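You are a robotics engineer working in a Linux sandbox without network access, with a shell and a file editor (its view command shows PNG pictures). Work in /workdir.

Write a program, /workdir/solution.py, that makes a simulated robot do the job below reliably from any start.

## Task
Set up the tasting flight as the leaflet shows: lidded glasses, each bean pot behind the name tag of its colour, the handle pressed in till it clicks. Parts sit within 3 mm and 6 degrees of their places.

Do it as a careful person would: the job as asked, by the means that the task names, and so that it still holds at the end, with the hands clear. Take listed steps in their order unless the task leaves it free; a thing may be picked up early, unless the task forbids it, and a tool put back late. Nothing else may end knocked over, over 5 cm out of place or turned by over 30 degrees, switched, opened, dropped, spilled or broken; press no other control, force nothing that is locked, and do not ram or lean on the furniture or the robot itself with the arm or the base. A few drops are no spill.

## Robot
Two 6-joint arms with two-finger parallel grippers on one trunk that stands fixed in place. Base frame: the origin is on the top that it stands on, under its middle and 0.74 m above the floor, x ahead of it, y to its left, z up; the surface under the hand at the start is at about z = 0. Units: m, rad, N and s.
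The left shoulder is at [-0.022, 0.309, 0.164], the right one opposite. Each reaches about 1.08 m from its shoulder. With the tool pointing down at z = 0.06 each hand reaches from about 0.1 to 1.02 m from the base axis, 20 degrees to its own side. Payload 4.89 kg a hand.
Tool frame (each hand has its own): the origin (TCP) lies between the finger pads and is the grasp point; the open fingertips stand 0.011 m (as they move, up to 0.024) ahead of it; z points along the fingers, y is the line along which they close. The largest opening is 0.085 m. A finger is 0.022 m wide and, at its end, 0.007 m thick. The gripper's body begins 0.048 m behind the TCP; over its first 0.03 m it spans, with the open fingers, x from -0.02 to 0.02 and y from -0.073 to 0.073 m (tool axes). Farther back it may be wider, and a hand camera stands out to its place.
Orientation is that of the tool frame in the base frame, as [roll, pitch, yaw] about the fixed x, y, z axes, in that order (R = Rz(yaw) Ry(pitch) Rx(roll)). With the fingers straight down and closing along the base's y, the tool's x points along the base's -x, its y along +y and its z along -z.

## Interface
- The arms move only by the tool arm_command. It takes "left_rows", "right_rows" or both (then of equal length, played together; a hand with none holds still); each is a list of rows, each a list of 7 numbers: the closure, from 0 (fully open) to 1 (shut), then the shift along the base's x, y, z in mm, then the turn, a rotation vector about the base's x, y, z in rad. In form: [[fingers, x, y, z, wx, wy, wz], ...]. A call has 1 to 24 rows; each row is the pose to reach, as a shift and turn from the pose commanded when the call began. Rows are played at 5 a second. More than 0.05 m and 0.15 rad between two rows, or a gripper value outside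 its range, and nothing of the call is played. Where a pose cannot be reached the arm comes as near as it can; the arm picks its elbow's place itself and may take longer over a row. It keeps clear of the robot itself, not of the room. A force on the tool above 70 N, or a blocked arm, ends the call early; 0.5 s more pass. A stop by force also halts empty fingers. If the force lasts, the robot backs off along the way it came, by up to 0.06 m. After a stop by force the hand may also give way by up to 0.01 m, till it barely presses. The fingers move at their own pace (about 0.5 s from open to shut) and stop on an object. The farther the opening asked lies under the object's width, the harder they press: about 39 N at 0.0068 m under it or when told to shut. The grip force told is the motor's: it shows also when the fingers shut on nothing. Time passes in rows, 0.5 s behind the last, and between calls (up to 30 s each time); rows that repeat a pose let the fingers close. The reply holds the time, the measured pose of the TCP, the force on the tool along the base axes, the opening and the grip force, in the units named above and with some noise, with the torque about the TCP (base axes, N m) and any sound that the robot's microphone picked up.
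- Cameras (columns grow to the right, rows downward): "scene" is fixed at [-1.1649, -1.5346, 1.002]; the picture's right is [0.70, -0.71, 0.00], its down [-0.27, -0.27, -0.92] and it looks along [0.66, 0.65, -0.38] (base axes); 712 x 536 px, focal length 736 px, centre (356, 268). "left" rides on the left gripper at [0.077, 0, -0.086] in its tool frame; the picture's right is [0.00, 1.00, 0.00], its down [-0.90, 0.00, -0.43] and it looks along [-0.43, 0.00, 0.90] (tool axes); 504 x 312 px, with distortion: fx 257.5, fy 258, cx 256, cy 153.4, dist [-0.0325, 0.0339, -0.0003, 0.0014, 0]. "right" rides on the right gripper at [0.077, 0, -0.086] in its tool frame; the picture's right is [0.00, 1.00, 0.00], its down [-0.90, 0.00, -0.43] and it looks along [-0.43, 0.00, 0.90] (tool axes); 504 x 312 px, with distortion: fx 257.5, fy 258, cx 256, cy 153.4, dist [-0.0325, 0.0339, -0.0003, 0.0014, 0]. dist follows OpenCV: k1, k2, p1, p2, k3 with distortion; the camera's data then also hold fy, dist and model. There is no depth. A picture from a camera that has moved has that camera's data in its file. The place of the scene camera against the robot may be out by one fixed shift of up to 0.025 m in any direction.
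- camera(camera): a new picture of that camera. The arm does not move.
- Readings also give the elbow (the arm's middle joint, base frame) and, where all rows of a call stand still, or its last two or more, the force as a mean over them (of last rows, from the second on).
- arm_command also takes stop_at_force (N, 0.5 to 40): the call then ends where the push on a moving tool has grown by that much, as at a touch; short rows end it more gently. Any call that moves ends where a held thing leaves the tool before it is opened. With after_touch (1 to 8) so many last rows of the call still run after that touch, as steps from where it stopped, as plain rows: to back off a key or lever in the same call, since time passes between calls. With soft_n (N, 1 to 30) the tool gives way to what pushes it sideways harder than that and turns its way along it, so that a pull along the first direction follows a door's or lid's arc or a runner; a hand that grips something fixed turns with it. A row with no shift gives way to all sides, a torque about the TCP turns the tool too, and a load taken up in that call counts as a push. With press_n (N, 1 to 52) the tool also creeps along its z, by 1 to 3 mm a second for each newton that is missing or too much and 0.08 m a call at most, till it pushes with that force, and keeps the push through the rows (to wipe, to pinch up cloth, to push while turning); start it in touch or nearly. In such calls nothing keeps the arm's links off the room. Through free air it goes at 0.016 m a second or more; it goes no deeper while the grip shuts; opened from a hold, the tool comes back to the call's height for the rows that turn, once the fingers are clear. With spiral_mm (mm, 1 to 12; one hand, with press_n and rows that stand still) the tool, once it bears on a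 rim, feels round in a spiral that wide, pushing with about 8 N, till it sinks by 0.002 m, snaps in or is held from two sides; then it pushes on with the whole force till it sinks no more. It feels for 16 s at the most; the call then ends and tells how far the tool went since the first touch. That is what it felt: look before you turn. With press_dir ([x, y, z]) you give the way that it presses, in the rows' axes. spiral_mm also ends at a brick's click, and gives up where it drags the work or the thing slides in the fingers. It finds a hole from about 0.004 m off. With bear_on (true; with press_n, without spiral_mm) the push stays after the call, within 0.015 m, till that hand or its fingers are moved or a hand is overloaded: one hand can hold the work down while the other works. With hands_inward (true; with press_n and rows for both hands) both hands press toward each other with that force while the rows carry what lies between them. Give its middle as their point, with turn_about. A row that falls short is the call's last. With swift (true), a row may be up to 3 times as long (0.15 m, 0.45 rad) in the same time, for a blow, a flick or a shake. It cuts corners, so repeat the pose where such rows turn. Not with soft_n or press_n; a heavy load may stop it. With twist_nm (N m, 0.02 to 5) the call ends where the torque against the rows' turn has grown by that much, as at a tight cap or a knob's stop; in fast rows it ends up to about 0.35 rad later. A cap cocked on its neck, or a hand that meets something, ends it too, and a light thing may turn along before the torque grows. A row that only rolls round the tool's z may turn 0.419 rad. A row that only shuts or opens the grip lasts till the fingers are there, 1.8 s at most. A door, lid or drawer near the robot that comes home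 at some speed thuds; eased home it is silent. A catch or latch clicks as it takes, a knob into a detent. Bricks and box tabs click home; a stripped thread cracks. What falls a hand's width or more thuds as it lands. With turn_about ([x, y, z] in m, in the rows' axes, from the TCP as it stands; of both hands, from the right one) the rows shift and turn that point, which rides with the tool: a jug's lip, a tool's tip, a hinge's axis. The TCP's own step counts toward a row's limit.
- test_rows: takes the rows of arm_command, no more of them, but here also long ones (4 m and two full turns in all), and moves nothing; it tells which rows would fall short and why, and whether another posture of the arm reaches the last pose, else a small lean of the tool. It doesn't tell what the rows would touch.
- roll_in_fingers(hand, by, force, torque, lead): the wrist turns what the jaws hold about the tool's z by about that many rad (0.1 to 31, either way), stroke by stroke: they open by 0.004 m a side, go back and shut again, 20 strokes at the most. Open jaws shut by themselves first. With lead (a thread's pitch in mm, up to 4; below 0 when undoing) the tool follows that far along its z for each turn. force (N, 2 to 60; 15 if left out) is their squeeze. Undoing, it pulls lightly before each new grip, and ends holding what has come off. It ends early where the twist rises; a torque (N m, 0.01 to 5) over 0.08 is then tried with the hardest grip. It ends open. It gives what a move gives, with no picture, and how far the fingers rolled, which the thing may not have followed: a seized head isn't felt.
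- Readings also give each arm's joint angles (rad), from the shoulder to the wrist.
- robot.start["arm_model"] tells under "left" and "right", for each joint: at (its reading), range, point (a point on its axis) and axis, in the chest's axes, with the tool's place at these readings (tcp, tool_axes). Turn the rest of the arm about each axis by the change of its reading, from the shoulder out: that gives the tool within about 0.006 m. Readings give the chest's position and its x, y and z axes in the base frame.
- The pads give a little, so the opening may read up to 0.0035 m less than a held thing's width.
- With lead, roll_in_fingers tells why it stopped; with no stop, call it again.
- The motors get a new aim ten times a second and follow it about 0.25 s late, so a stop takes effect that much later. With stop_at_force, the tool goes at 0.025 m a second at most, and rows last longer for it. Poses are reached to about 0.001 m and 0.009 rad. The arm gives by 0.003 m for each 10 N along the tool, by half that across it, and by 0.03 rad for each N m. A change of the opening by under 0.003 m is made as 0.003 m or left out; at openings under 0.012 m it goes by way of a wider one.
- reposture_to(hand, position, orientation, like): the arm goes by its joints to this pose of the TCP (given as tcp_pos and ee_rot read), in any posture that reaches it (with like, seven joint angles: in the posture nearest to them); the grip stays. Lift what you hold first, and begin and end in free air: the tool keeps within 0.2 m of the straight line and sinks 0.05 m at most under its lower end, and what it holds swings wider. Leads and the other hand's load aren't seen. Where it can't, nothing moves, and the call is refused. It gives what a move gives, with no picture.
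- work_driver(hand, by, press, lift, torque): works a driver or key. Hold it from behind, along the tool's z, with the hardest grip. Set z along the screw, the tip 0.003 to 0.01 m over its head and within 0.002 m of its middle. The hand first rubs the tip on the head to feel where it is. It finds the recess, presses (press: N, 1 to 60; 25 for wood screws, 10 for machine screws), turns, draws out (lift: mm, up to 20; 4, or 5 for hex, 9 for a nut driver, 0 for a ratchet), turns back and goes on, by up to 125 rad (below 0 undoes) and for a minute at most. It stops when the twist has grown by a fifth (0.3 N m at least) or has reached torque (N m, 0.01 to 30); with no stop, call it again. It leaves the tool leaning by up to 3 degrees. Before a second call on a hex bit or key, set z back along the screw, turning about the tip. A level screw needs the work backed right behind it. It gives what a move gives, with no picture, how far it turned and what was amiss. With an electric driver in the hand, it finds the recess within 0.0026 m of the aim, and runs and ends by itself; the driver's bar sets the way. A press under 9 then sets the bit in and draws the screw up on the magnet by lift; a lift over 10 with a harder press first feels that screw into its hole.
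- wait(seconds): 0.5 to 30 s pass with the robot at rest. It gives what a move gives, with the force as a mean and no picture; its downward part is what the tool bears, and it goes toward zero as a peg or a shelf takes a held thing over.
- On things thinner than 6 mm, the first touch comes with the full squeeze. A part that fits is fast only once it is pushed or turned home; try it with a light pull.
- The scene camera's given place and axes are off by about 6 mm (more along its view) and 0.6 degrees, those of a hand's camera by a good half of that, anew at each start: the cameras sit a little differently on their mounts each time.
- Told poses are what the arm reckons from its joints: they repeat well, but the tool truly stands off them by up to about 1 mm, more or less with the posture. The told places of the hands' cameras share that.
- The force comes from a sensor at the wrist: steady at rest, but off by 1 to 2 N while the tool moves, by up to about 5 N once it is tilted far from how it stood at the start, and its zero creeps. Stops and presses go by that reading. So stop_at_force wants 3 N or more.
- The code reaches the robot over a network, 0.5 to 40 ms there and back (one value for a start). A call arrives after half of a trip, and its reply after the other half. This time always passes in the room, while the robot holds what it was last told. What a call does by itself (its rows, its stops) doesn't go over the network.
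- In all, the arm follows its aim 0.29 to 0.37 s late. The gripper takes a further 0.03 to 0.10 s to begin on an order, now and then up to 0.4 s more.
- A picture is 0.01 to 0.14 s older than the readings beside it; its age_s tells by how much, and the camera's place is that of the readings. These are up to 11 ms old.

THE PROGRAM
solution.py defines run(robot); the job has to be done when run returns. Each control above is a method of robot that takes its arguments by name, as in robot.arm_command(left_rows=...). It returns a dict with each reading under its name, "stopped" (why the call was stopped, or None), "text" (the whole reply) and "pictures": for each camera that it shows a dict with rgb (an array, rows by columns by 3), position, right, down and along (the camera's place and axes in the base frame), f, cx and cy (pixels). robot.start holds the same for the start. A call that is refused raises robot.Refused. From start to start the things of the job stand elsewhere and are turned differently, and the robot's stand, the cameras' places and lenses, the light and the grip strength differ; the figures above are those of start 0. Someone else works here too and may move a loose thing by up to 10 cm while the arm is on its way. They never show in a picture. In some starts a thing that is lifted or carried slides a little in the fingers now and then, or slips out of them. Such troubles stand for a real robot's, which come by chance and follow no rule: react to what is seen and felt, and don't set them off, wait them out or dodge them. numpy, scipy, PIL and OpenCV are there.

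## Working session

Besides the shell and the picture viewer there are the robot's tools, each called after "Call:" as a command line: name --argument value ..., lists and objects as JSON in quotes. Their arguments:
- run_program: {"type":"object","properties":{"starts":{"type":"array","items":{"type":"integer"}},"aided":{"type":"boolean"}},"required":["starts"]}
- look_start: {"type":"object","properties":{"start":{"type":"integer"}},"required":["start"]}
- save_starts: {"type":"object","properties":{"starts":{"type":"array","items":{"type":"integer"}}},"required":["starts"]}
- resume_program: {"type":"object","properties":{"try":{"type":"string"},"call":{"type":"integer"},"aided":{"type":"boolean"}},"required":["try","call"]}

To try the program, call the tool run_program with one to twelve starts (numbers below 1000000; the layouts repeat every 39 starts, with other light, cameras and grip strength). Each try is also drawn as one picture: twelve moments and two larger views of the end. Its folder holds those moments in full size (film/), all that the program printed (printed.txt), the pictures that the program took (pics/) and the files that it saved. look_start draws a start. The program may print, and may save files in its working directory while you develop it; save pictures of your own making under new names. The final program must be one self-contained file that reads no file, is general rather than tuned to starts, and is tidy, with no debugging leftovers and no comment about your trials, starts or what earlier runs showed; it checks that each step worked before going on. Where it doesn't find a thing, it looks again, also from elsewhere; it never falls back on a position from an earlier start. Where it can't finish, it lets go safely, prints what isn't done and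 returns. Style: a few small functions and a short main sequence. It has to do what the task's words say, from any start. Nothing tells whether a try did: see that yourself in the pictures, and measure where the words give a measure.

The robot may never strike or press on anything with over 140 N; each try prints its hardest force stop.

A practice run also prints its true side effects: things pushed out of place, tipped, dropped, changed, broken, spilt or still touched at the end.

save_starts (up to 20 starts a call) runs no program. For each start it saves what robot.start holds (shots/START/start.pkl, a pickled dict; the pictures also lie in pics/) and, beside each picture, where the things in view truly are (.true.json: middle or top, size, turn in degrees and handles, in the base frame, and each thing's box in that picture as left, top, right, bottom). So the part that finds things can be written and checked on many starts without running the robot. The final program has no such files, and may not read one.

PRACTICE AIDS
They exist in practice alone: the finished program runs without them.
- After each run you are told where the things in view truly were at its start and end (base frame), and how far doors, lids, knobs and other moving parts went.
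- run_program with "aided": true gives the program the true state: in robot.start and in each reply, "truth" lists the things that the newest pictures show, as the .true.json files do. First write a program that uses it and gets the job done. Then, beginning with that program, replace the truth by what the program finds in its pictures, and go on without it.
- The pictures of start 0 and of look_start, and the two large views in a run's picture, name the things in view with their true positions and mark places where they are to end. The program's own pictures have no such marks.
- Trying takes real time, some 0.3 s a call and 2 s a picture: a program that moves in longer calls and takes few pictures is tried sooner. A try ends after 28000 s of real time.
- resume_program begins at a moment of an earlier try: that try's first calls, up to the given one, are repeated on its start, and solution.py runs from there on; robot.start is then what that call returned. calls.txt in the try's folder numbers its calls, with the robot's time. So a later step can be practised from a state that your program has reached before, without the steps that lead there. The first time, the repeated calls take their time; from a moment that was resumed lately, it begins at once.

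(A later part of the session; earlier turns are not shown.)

```bash
cd /workdir && sed -n 850,1254p solution.py
```

```text
        if not part.lost:
            return
    raise Trouble(f"the {part} is nowhere to be seen")


def learn_camera(hand):
    """Looks over the table with one hand and fits its camera's mount to the board. Gives the views."""
    board = hand.cell.board
    for _ in range(3):
        hand.mount, views = np.eye(4), tour(hand)
        if not views:
            continue
        hand.wood = np.median(np.vstack([view.rgb[view.free > 0.99] for view in views]), 0)
        board.pose, _ = best_of(locate(views, board, guess) for guess in guesses(views, board)[:6])
        board.lost = board.pose is None
        if not board.lost:
            views += circle(hand, board.pose)
            score = calibrate(views, board)
            if score > 0.7:
                return views
    raise Trouble("the board was not seen clearly")


def survey(cell):
    """Looks over the table with both hands and finds the things on it."""
    for hand in cell.hands:
        hand.rise(max(0, 0.32 - hand.stance[2]))
    views = [view for hand in cell.hands[::-1] for view in learn_camera(hand)]
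    for part in (cell.leaflet, *cell.kit[::-1]):
        search(cell, views, part)
    for part in (cell.leaflet, *cell.kit):
        with suppress(Trouble):
            if part.lost:
                find(cell, part)
    tags = [part.pose for part in cell.known if part.kind is TAG]
    if tags:
        cell.rack.pose, cell.rack.lost = flat(*np.mean(tags, 0)[:2, 3], 0, yaw_of(tags[0])), False


# ---------------------------------------------------------------- picking

LIFT = 0.08


def grips(part):
    """The ways to hold a part: its pose in the tool frame, its width between the fingers and their opening before."""
    width, opening, tips = part.kind.grip

    def pinch(height, yaw, tilt, depth=0.008):
        return inv(tool_frame([0, 0, height, yaw, tilt]) @ frame((0, 0, depth - fingertip(width))))

    if part.kind is HANDLE:  # the hand leans to one side of it, so that the camera sees a foot past the bar
        for tilt, lean in itertools.product((0.6, 0.75), (0.25, -0.25)):
            yield pinch(0, 0, tilt, 0.016) @ inv(frame((0, 0, BAR), (lean, 0, 0))), width, opening
    elif upright(part.pose):
        for tilt, yaw in itertools.product(0.15 * np.array(sorted(range(-6, 7), key=abs)), (0, pi) if part.kind is TAG else (0,)):
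            yield pinch(tips + 0.008 * np.cos(tilt) + 0.011 * abs(np.sin(tilt)), yaw, tilt), width, opening
    elif part.kind is TAG:  # by two edges, with the fingertips down on the level of its lower face
        for (width, yaw), side, tilt, shift in itertools.product(((0.044, pi / 2), (0.04, pi)), (1, -1),
                                                                 (0.52, 0.67, 0.82, 0.97, 0, -0.3), (-0.005, 0.008)):
            tips = pinch(0.011 * abs(np.sin(tilt)), yaw + pi * (side > 0), side * tilt, 0)
            yield tips @ flat(0, shift) @ TAG.lying, width, width + 0.02
    else:
        for side in (1, -1):
            yield from ((pinch(0.035, 0, side * tilt), width, 0.06) for tilt in (0.6, 0.75, 0.9, 1.05, 1.3, 1.57, 1.85, 2.1))
            yield inv(frame((0, 0, 0.03), (side * pi / 2, 0, 0)) @ frame((0, 0, 0.002 - fingertip(0.06)))), 0.06, 0.075


def best_stance(hand, part, pose, grip, width):
    """The roomiest way to stand with a part at this pose and to rise from there. Gives its cost and the tool's pose."""
    turns = np.arange(0, 2 * pi, pi / 24 if part.kind.round else 2 * pi if part.kind is TAG else pi)
    tools = [pose @ flat(0, 0, 0, turn) @ inv(grip) for turn in turns]
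    tools = [tool for tool in tools if abs(tool[2, 1]) < (0.5 if part.kind is HANDLE else 0.1) and tool[2, 2] < -0.45]
    if not tools:
        return np.inf, None
    stances = np.array([stance_of(raised(tool, height)) for tool in tools for height in (0, 0.025, 0.05, 0.075, 0.1)])
    margin, room = gaps(hand, stances, width, part, other_at=parking(-hand.side))
    margin, room = margin.reshape(len(tools), -1).min(1), room.reshape(len(tools), 5, -1).min(1)
    radius, _, _, twist, _ = to_polar(hand.side, stances[::5]).T
    cost = (np.exp(-room / 0.006).sum(1) + 0.8 * np.exp(-margin / 0.01) + np.exp(-margin / 0.003) + np.abs(stances[::5, 4])
            + 2 * np.maximum(radius - 0.62, 0) + 0.04 * np.abs(twist) + 0.02 * np.abs(twist - to_polar(hand.side, hand.stance)[3]))
    for failed in hand.failed:
        cost += 2 * (np.abs(wrap(stances[::5] - failed)) < (0.02, 0.02, 1, 0.3, 0.2)).all(1)
    leeway = 0.003 if hand.load else 0  # a held part never lies quite as planned
    cost[np.minimum(margin, room.min(1) - WORKING_GAP) < -leeway] = np.inf
    return cost.min(), tools[cost.argmin()]


def plan_grasp(cell, part, start, goal):
    """The cost and the plan (hand, tool's pose, grip) of taking a part so that it can also be set down at the goal."""
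    least, plan, hands = np.inf, None, [hand for hand in cell.ready if not hand.barred_by(part, goal)]
    for (grip, width, opening), hand in itertools.product(grips(part), hands):
        cost, tool = best_stance(hand, part, start, grip, opening)
        if cost + 0.25 * hand.parked < least:
            cost += 0.25 * hand.parked + best_stance(hand, part, goal, grip, width + 0.012)[0]
            least, plan = (cost, (hand, tool, grip, width, opening)) if cost < least else (least, plan)
    return least, plan


def confirm(hand, part):
    """Looks whether a standing part is still where it is thought to be. Gives its pose."""
    if not upright(part.pose):
        return part.pose
    view = hand.look()
    pose, score = locate([view], part, part.pose)
    if score < LIKELY or offset(pose, part.pose) > 0.004:
        part.lost = True
        hand.failed.append(hand.stance)
        raise Trouble(f"the {part} is not where it was")
    return pose


def see_handle(hand, view):
    """Takes from a view whether the handle has slid in the fingers, and from one leg how it has rolled and pitched."""
    handle, bar, across = hand.load, flat(0, 0, BAR), hand.pose[:3, 1]

    def fit(pose, reaches, pieces, priors, drop=0, roll=0, pitch=0):
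        pivot = pose @ bar
        pivot[:3, 1] = across * np.sign(across @ pivot[:3, 1])
        pivot[:3, 2] = np.cross(pivot[:3, 0], pivot[:3, 1])
        guess = pivot @ frame((0, 0, -drop), (roll, pitch, 0)) @ inv(pivot) @ pose
        return locate([view], handle, guess, reaches, (), pivot, priors, pieces)

    pose, score = best_of(fit(handle.pose, FAR, slice(None), (0.001, 0.0005, 0.005, 0.04, 0.02, 0), *start)
                          for start in itertools.product((0, 0.01), (0, 0.05, -0.05), (0, 0.05, -0.05)))
    axes = np.array([pose[:3, 0], np.cross(pose[:3, 0], across)])
    slide = axes @ (pose - handle.pose)[:3] @ bar[:, 3]
    pose = frame((slide * (abs(slide) > 0.004)) @ axes - (pose - handle.pose)[:3] @ bar[:, 3]) @ pose
    pose, merit = fit(pose, NEAR, slice(-2, None), (0, 0, 0, 0.04, 0.03, 0))
    if min(score, merit) > SURE:
        hand.hold(pose)


def see_tag(hand, view):
    """Takes from a view how far a tag has slid down in the fingers; seen edge on, only its two ends tell that."""
    tag, slides = hand.load, np.arange(-0.002, 0.02, 0.0005)
    near = 0.022 * np.sign(tag.pose[:3, 0] @ hand.pose[:3, 0])
    marks = [[(x, 0, z - slide) for slide in slides] for x, z in ((near, 0.003), (near, -0.003), (-near, 0.0388), (-near, 0.0412))]
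    tints = sample(view.layer(tag.tint), view.pixels(apply(view.inverse() @ tag.pose, marks)))
    slide = slides[np.argmax((1, -1, 1, -1) @ tints)]
    if slide > 0.0025:
        hand.hold(raised(tag.pose, -slide))


def see_load(hand, view):
    """Takes from a view how the load lies between the fingers; it may have slid down in them."""
    part = hand.load
    if part.kind is HANDLE:
        return see_handle(hand, view)

    def fit(slide, play):
        pose, score = locate([view], part, raised(part.pose, -slide), NEAR, pivot=flat(0, 0, 0, hand.stance[3]),
                             priors=(0.0007, 0.001, play, 0, 0, 0))
        return pose, score - 3 * abs((pose - part.pose)[2, 3])

    pose, score = fit(0, 0)
    slid, merit = best_of(fit(slide, 0.003) for slide in np.arange(0, 0.04, 0.004) if part.kind.round)
    if merit > score + 0.02 and (part.pose - slid)[2, 3] > 0.0025:
        pose, score = slid, merit
    if score > SURE:
        hand.hold(pose)
    if part.kind is TAG:
        see_tag(hand, view)


def pick(cell, part, goal, look_twice=False):
    """Takes a part with a grip that suits its goal, and lifts it. Gives the hand that holds it."""
    _, plan = plan_grasp(cell, part, part.pose, goal)
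    if not plan:
        part.lost = True
        raise Trouble(f"there is no room to take the {part}")
    hand, tool, grip, width, opening = plan
    take_over(hand)
    hand.opening = opening
    travel(hand, stance_of(raised(tool, LIFT)))
    before, part.pose = part.pose, confirm(hand, part)
    tool = part.pose @ inv(before) @ tool
    hand.follow(hand.line(raised(tool, 0.002), 0.01), stop_at_force=6)
    if look_twice:
        confirm(hand, part)
    hand.follow(hand.line(tool))
    hand.set_fingers(0)
    if abs(hand.width - width) > 0.003:
        hand.set_fingers(opening)
        part.lost = True
        raise Trouble(f"the fingers missed the {part}")
    hand.load, hand.grip = part, frame(apply(inv(hand.pose), tool[:3, 3]) * (1, 0, 1)) @ grip
    hand.source = hand.pose @ hand.grip
    if hand.rise(0.03, stop_at_force=10):
        let_go(hand)
        raise Trouble(f"the {part} is stuck")
    hand.rise(LIFT - 0.03)
    if upright(part.pose):
        see_load(hand, hand.look())
    return hand


# ---------------------------------------------------------------- placing


def line_up(hand):
    """Carries the load to just above its seat. Gives the tool's pose for when it is in."""
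    cell, part = hand.cell, hand.load
    _, floor, depth = part.kind.seat
    cost, tool = best_stance(hand, part, part.seat(cell.board.pose), hand.grip, hand.width + 0.012)
    if cost == np.inf:
        raise Trouble(f"there is no room to set the {part} in")
    turn = flat(0, 0, 0, yaw_of(inv(part.seat(cell.board.pose)) @ tool @ hand.grip))
    travel(hand, stance_of(raised(tool, max(0.11 - floor, 0.05))))
    for close in (False, True):
        if close:
            hand.follow(hand.line(raised(tool, depth + (0.03 if part.kind is HANDLE else 0.009)), 0.01), stop_at_force=6)
        view = hand.look()
        see_load(hand, view)
        found = see_board(cell, [view])
        before, tool = tool, part.seat(cell.board.pose) @ turn @ inv(hand.grip)
        if not found or offset(tool, before) > 0.008:
            hand.failed.append(hand.stance)
            raise Trouble(f"the {part} is not over its seat")
    return tool


def set_in(hand, tool):
    """Lowers the load by feel, and feels round for the opening where it catches. Gives how high it stays."""
    if hand.load.kind is HANDLE:
        return peck_in(hand, tool @ hand.grip)
    hand.feel_down(tool)
    if hand.sink(tool, 8) > HOME:
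        hand.play([hand.pose] * 3, press_n=8, spiral_mm=4, press_dir=DOWN)
    return (hand.pose - tool)[2, 3]


def peck_in(hand, seat):
    """Sets the handle's feet down at spot after spot about its seat, giving way where the holes' rims push them along."""
    unloaded = hand.force
    for nudge, twist in itertools.product((0, 0.0015, -0.0015), (0, 0.006, -0.006)):
        tool = seat @ flat(nudge, -LEG * twist, 0, twist) @ inv(hand.grip)
        hand.feel_down(tool)
        for _ in range(4):
            height = hand.sink(tool, 8)
            if height < 0.005:
                return height
            lean = (hand.force - unloaded) @ seat[:3, 0]
            if abs(lean) < 2:
                break
            tool = frame(0.0002 * lean * seat[:3, 0]) @ tool
        hand.rise(0.03)
        see_handle(hand, hand.look())
    return np.inf


def let_go(hand):
    hand.load = None
    hand.set_fingers(hand.width + 0.012)
    hand.rise(LIFT)


def set_down(hand, goal):
    """Sets the load down on the table or in its holder."""
    part = hand.load
    cost, tool = best_stance(hand, part, goal, hand.grip, hand.width + 0.012)
    if cost == np.inf:
        raise Trouble(f"there is no room to set the {part} down")
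    travel(hand, stance_of(raised(tool, LIFT)))
    hand.follow(hand.line(raised(tool, 0.03)), stop_at_force=6)
    set_in(hand, tool)
    part.lost = True
    let_go(hand)


def clearings(cell):
    """The roomiest spots on the table between the things."""
    places = [thing.pose[:3, 3] * (1, 1, 0) for thing in cell.known]
    spots = np.unique([((first + second) / 2).round(2) for first, second in itertools.combinations(places, 2)], axis=0)
    room = np.min([thing.distance(spots) for thing in cell.known]
                  + [norm(spots[:, :2] - ball[:2], axis=1) - 0.15 for ball in TRUNK], 0)
    return [flat(*spot) for spot in spots[np.argsort(-room)[:12:3]]]


def put_back(hand):
    """Sets any load down where it came from, or else in a clearing."""
    for goal in (hand.source, *clearings(hand.cell)) if hand.load else ():
        with suppress(Trouble):
            if hand.load:
                set_down(hand, goal)


def stand_up(cell, part):
    """Stands a tipped part in a clearing. Where it lies badly for that, it is only laid there the right way round."""
    stands = [spot @ flat(0, 0, 0, yaw) for spot in clearings(cell) for yaw in np.arange(8) * pi / 4]
    direct = [(part.pose, stand) for stand in stands[::8 if part.kind.round else 1]]
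    roundabout = [(part.pose, raised(stand, 0.0015) @ part.kind.lying, stand) for stand in stands]
    for ways in (direct, roundabout):
        costs = [sum(plan_grasp(cell, part, *move)[0] for move in zip(way, way[1:])) for way in ways]
        if min(costs) < np.inf:
            goal = ways[np.argmin(costs)][1]
            return set_down(pick(cell, part, goal), goal)
    part.lost = True
    raise Trouble(f"there is no room to stand the {part} up")


def sits(views, part):
    """Whether the views show a part on its seat."""
    pose, score = locate(views, part, part.pose)
    return score > LIKELY and offset(pose, part.pose) < 0.003


def inspect(hand, parts):
    """Looks at the board from three sides. Parts that don't sit on their seats count as lost. Gives these."""
    cell = hand.cell
    views = circle(hand, np.mean([part.pose for part in parts], 0))
    if not see_board(cell, views):
        find(cell, cell.board)
    amiss = [part for part in parts if not sits(views, part)]
    for part in amiss:
        part.seated, part.lost = False, True
    return amiss


def place(hand):
    """Sets the held part on its seat, lets go and makes sure that it sits there."""
    cell, part = hand.cell, hand.load
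    cell.clicked = False
    if set_in(hand, line_up(hand)) > part.kind.seat[2] - 0.0035:
        raise Trouble(f"the {part} did not go in")
    part.pose = part.seat(cell.board.pose)
    let_go(hand)
    part.seated, view = True, hand.look()
    if not (see_board(cell, [view]) and sits([view], part)):
        if inspect(hand, [part]):
            raise Trouble(f"the {part} does not sit right")


def press_home(hand, handle):
    """Presses on the handle's grip with shut fingers, till it has clicked."""
    top = tool_frame([*apply(handle.pose, (0, 0, HANDLE.size[2] + fingertip(0))), hand.stance[3], 0])
    hand.opening = 0
    travel(hand, stance_of(raised(top, 0.05)))
    hand.follow(hand.line(raised(top, 0.02), 0.01), stop_at_force=6)
    for _ in range(3):
        if hand.feel_down(top) < 0.004:
            hand.play([hand.pose] * 12, press_n=52, press_dir=DOWN)
        hand.rise(0.035)
        if hand.cell.clicked:
            return hand.rise(0.04)
    handle.seated = False
    raise Trouble("the handle does not click home")


# ---------------------------------------------------------------- the job

TRIES = 12


def bring(cell, part):
    """Puts one part on its seat, trying again after a hitch; after every second one with a new grasp."""
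    for attempt in range(TRIES):
        try:
            for thing in (cell.board, part):
                if thing.lost:
                    find(cell, thing)
            if upright(part.pose) or cell.holder:
                return place(cell.holder or pick(cell, part, part.seat(cell.board.pose), attempt % 2 == 0))
            stand_up(cell, part)
        except Trouble as trouble:
            hand = cell.ready[0]
            with suppress(Trouble):
                hand.rise(np.clip(0.24 - hand.stance[2], 0, LIFT))
            if hand.load and part.kind is not HANDLE and (attempt % 2 or not upright(hand.source)):
                put_back(hand)
    raise Trouble(f"the {part} could not be put in place")


def set_up(cell, parts):
    """Brings the parts in their order, till a look over the board finds them all on their seats."""
    for _ in range(3):
        for part in parts:
            if not part.seated:
                bring(cell, part)
        if not inspect(cell.ready[0], [part for part in parts if part.kind in (LID, POT, TAG)]):
            return
    raise Trouble("the parts don't stay on their seats")


def withdraw(cell):
    """Sets down what is still held and takes the hands away."""
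    for hand in cell.ready:
        put_back(hand)
        with suppress(Trouble):
            park(hand)


def run(robot):
    cell = Cell(robot)
    try:
        survey(cell)
        *parts, handle = cell.kit
        set_up(cell, parts)
        bring(cell, handle)
        press_home(cell.ready[0], handle)
        set_up(cell, parts)
        print("The tasting flight is set up.")
    except Trouble as trouble:
        print(f"Stopped: {trouble}. Not in place:", ", ".join(str(part) for part in cell.kit if not part.seated))
    withdraw(cell)
```

```bash
cd /workdir && cat > t90.py <<'EOF'
import glob, os, cv2, numpy as np
ds = sorted(glob.glob('runs/034_*'), key=lambda d:int(d.split('start')[1]))
for k in range(2):
    rows=[]
    for d in ds[5*k:5*k+5]:
        ps = sorted(glob.glob(d+'/pics/*.png'), key=lambda p:int(os.path.basename(p).split('_')[0]))[-3:]
        ims=[cv2.imread(p) for p in ps]
        row=np.hstack(ims)
        cv2.putText(row,d.split('start')[1],(5,22),cv2.FONT_HERSHEY_SIMPLEX,0.7,(0,0,255),2)
        rows.append(row)
    cv2.imwrite(f'v/final034_{k}.png',np.vstack(rows))
EOF
python3 t90.py; cat calls.py | head -30; head -30 runs/034_start256001/calls.txt
```

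```text
import pickle,sys,numpy as np
np.set_printoptions(suppress=True,precision=4,linewidth=200)
D=pickle.load(open(f'runs/{sys.argv[1]}/log.pkl','rb')); a,b=map(float,sys.argv[2:4])
for n,k,r in D['calls']:
    if a<=r['time']<=b:
        h=[x for x in k if x.endswith('rows')][0][:-5]; R=np.array(k[h+'_rows'])
        print(f"{r['time']:.1f} p{n} {h[0]} n{len(R)} last{R[-1][:4].round(1)}",' '.join(f'{x}={y}' for x,y in k.items() if not x.endswith('rows') and x!='press_dir'),r[h+'_tcp_pos'],r[h+'_ft_force'],r[h+'_grip_width'],str(r['stopped'] or '')[:60],r.get('heard') or '')
1 0.1 s test_rows
2 0.9 s arm_command
3 1.0 s test_rows
4 2.2 s arm_command
5 2.3 s test_rows
6 7.4 s arm_command
7 7.4 s test_rows
8 10.6 s arm_command
9 10.7 s test_rows
10 13.5 s arm_command
11 13.6 s camera
12 13.6 s test_rows
13 15.7 s arm_command
14 15.8 s camera
15 15.8 s test_rows
16 18.1 s arm_command
17 18.1 s camera
18 18.2 s test_rows
19 20.1 s arm_command
20 20.1 s camera
21 21.6 s test_rows
22 24.5 s arm_command
23 24.5 s camera
24 24.6 s test_rows
25 28.9 s arm_command
26 28.9 s camera
27 28.9 s test_rows
28 33.2 s arm_command
29 33.3 s camera
30 33.5 s test_rows
```

View /workdir/v/final034_0.png

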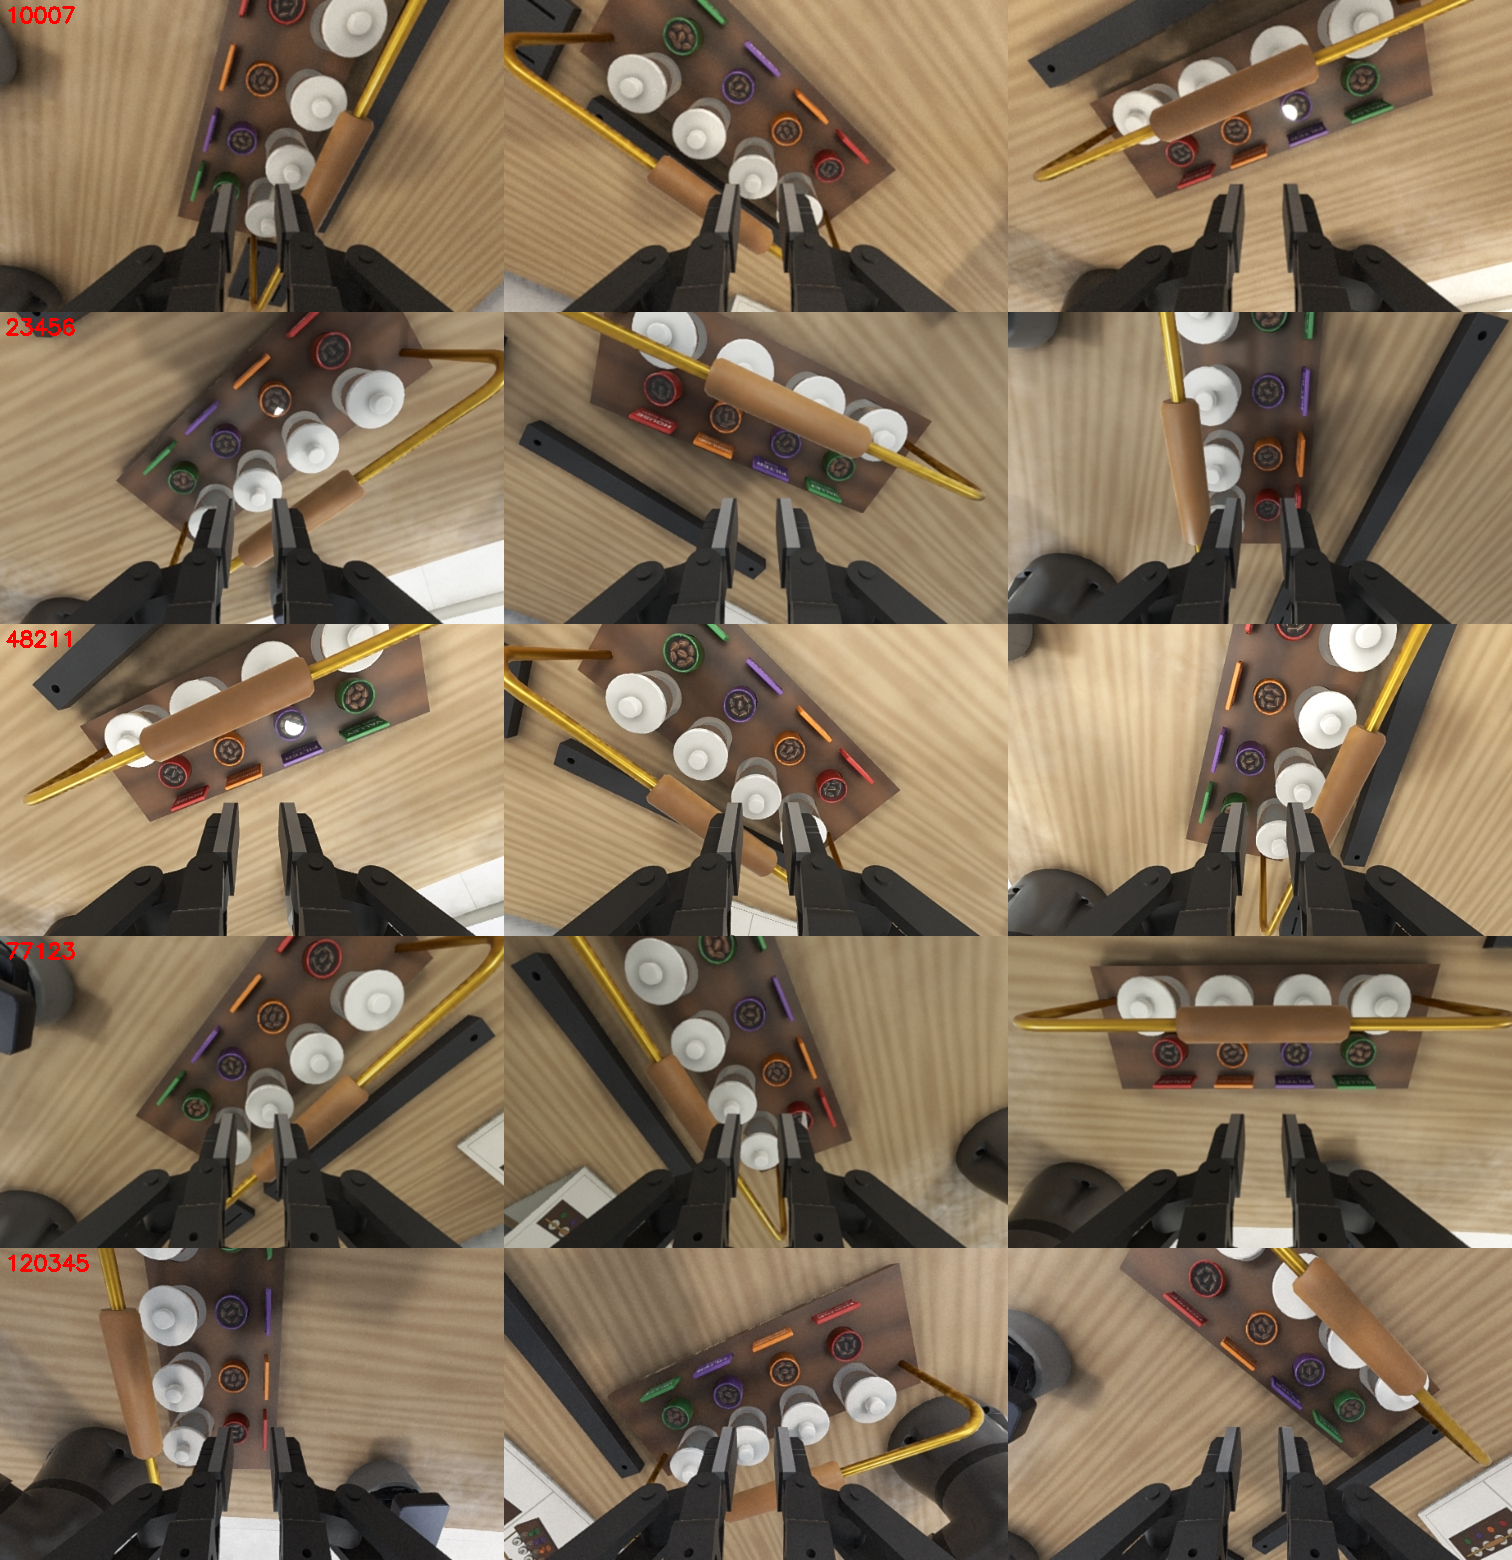

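View /workdir/v/final034_1.png

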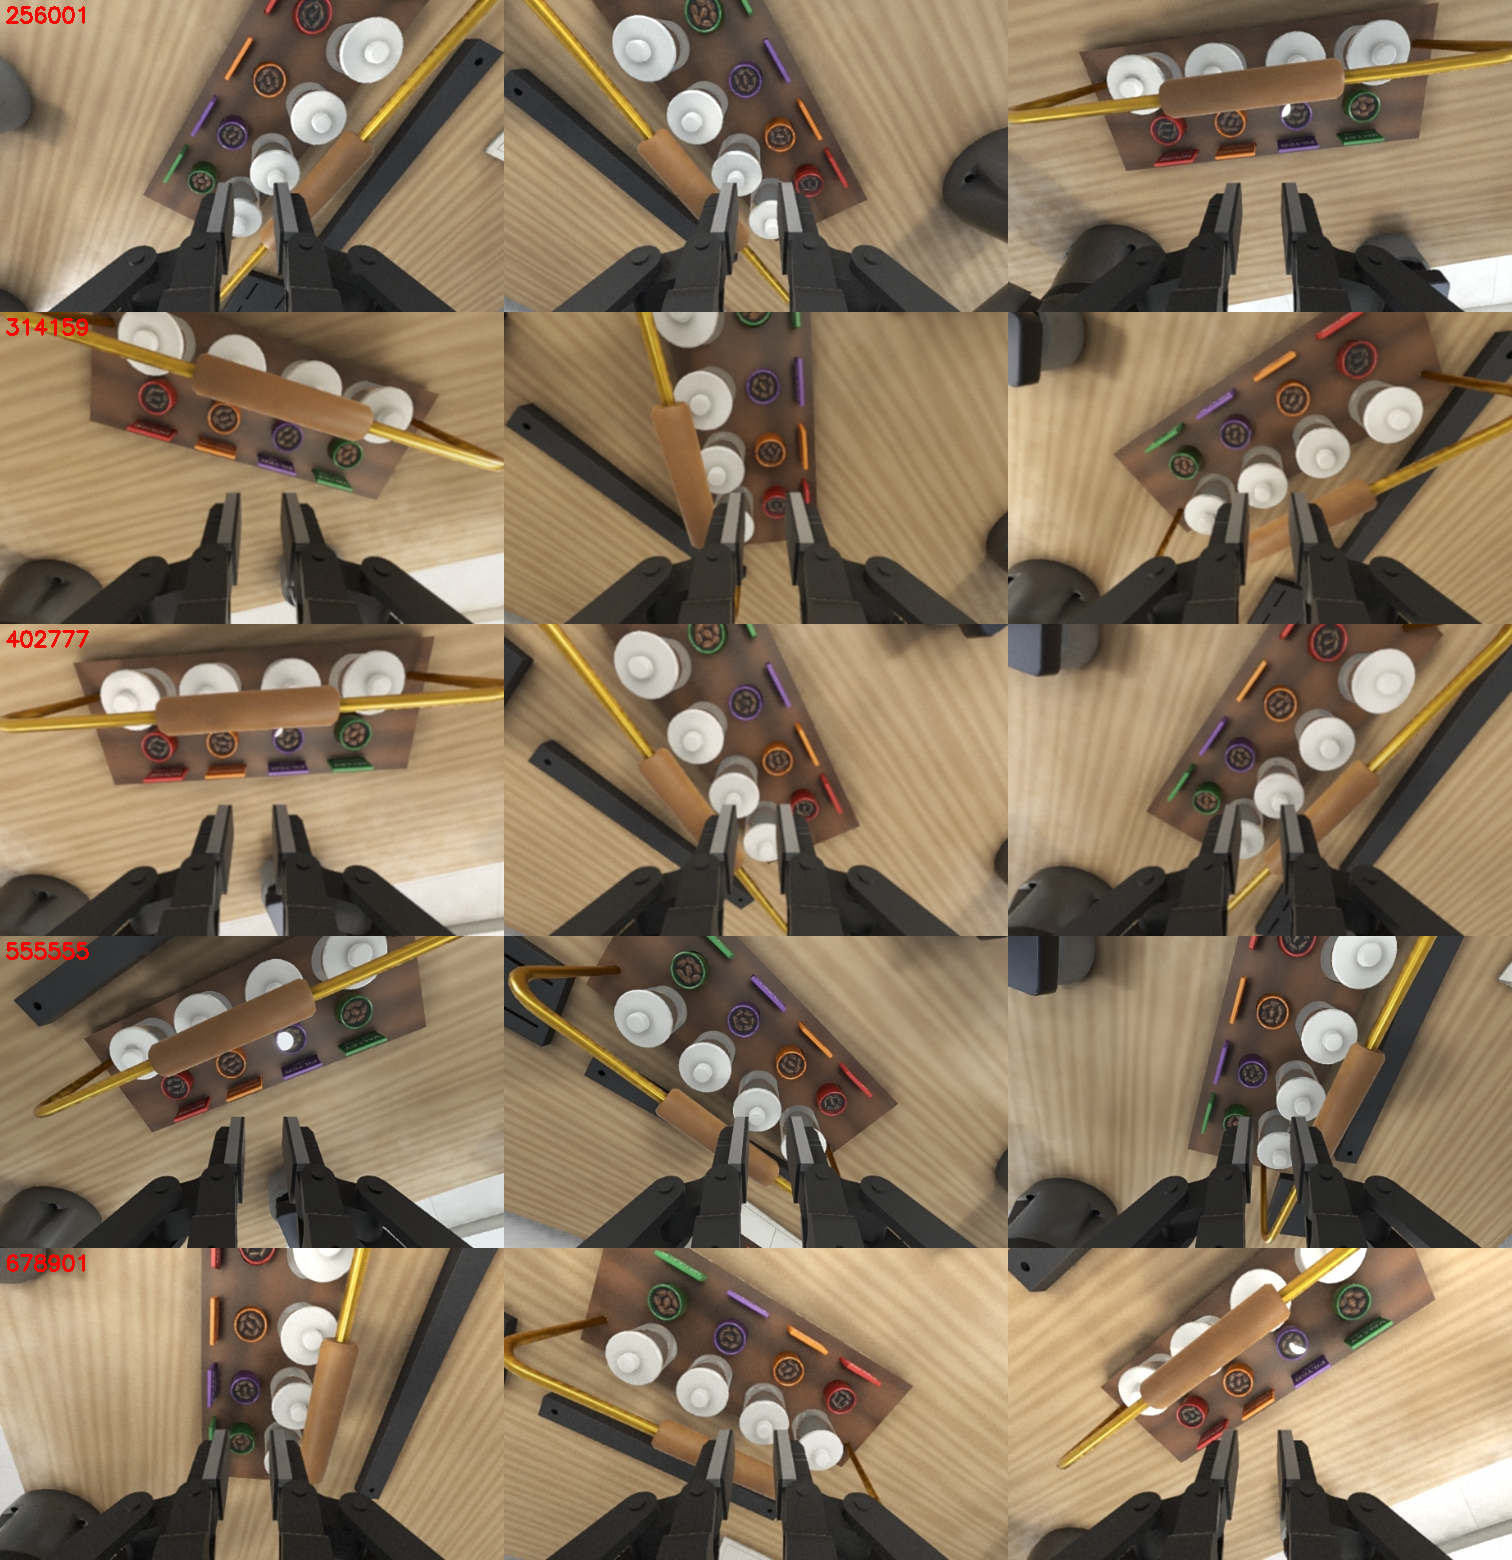

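```bash
cd /workdir && cat > t91.py <<'EOF'
import glob, os, sys, cv2, numpy as np
for s in sys.argv[1:]:
    d=f'runs/034_start{s}'
    ps = sorted(glob.glob(d+'/pics/*.png'), key=lambda p:int(os.path.basename(p).split('_')[0]))[17:]
    ims=[]
    for i,p in enumerate(ps):
        im=cv2.resize(cv2.imread(p),(189,117),interpolation=cv2.INTER_AREA)
        cv2.putText(im,os.path.basename(p)[:5],(2,12),cv2.FONT_HERSHEY_SIMPLEX,0.42,(0,0,255),1)
        ims.append(im)
    while len(ims)%10: ims.append(np.zeros_like(ims[0]))
    cv2.imwrite(f'v/all034_{s}.png',np.vstack([np.hstack(ims[i:i+10]) for i in range(0,len(ims),10)]))
EOF
python3 t91.py 23456 77123 120345 256001 678901
```

```text
(no output)
```

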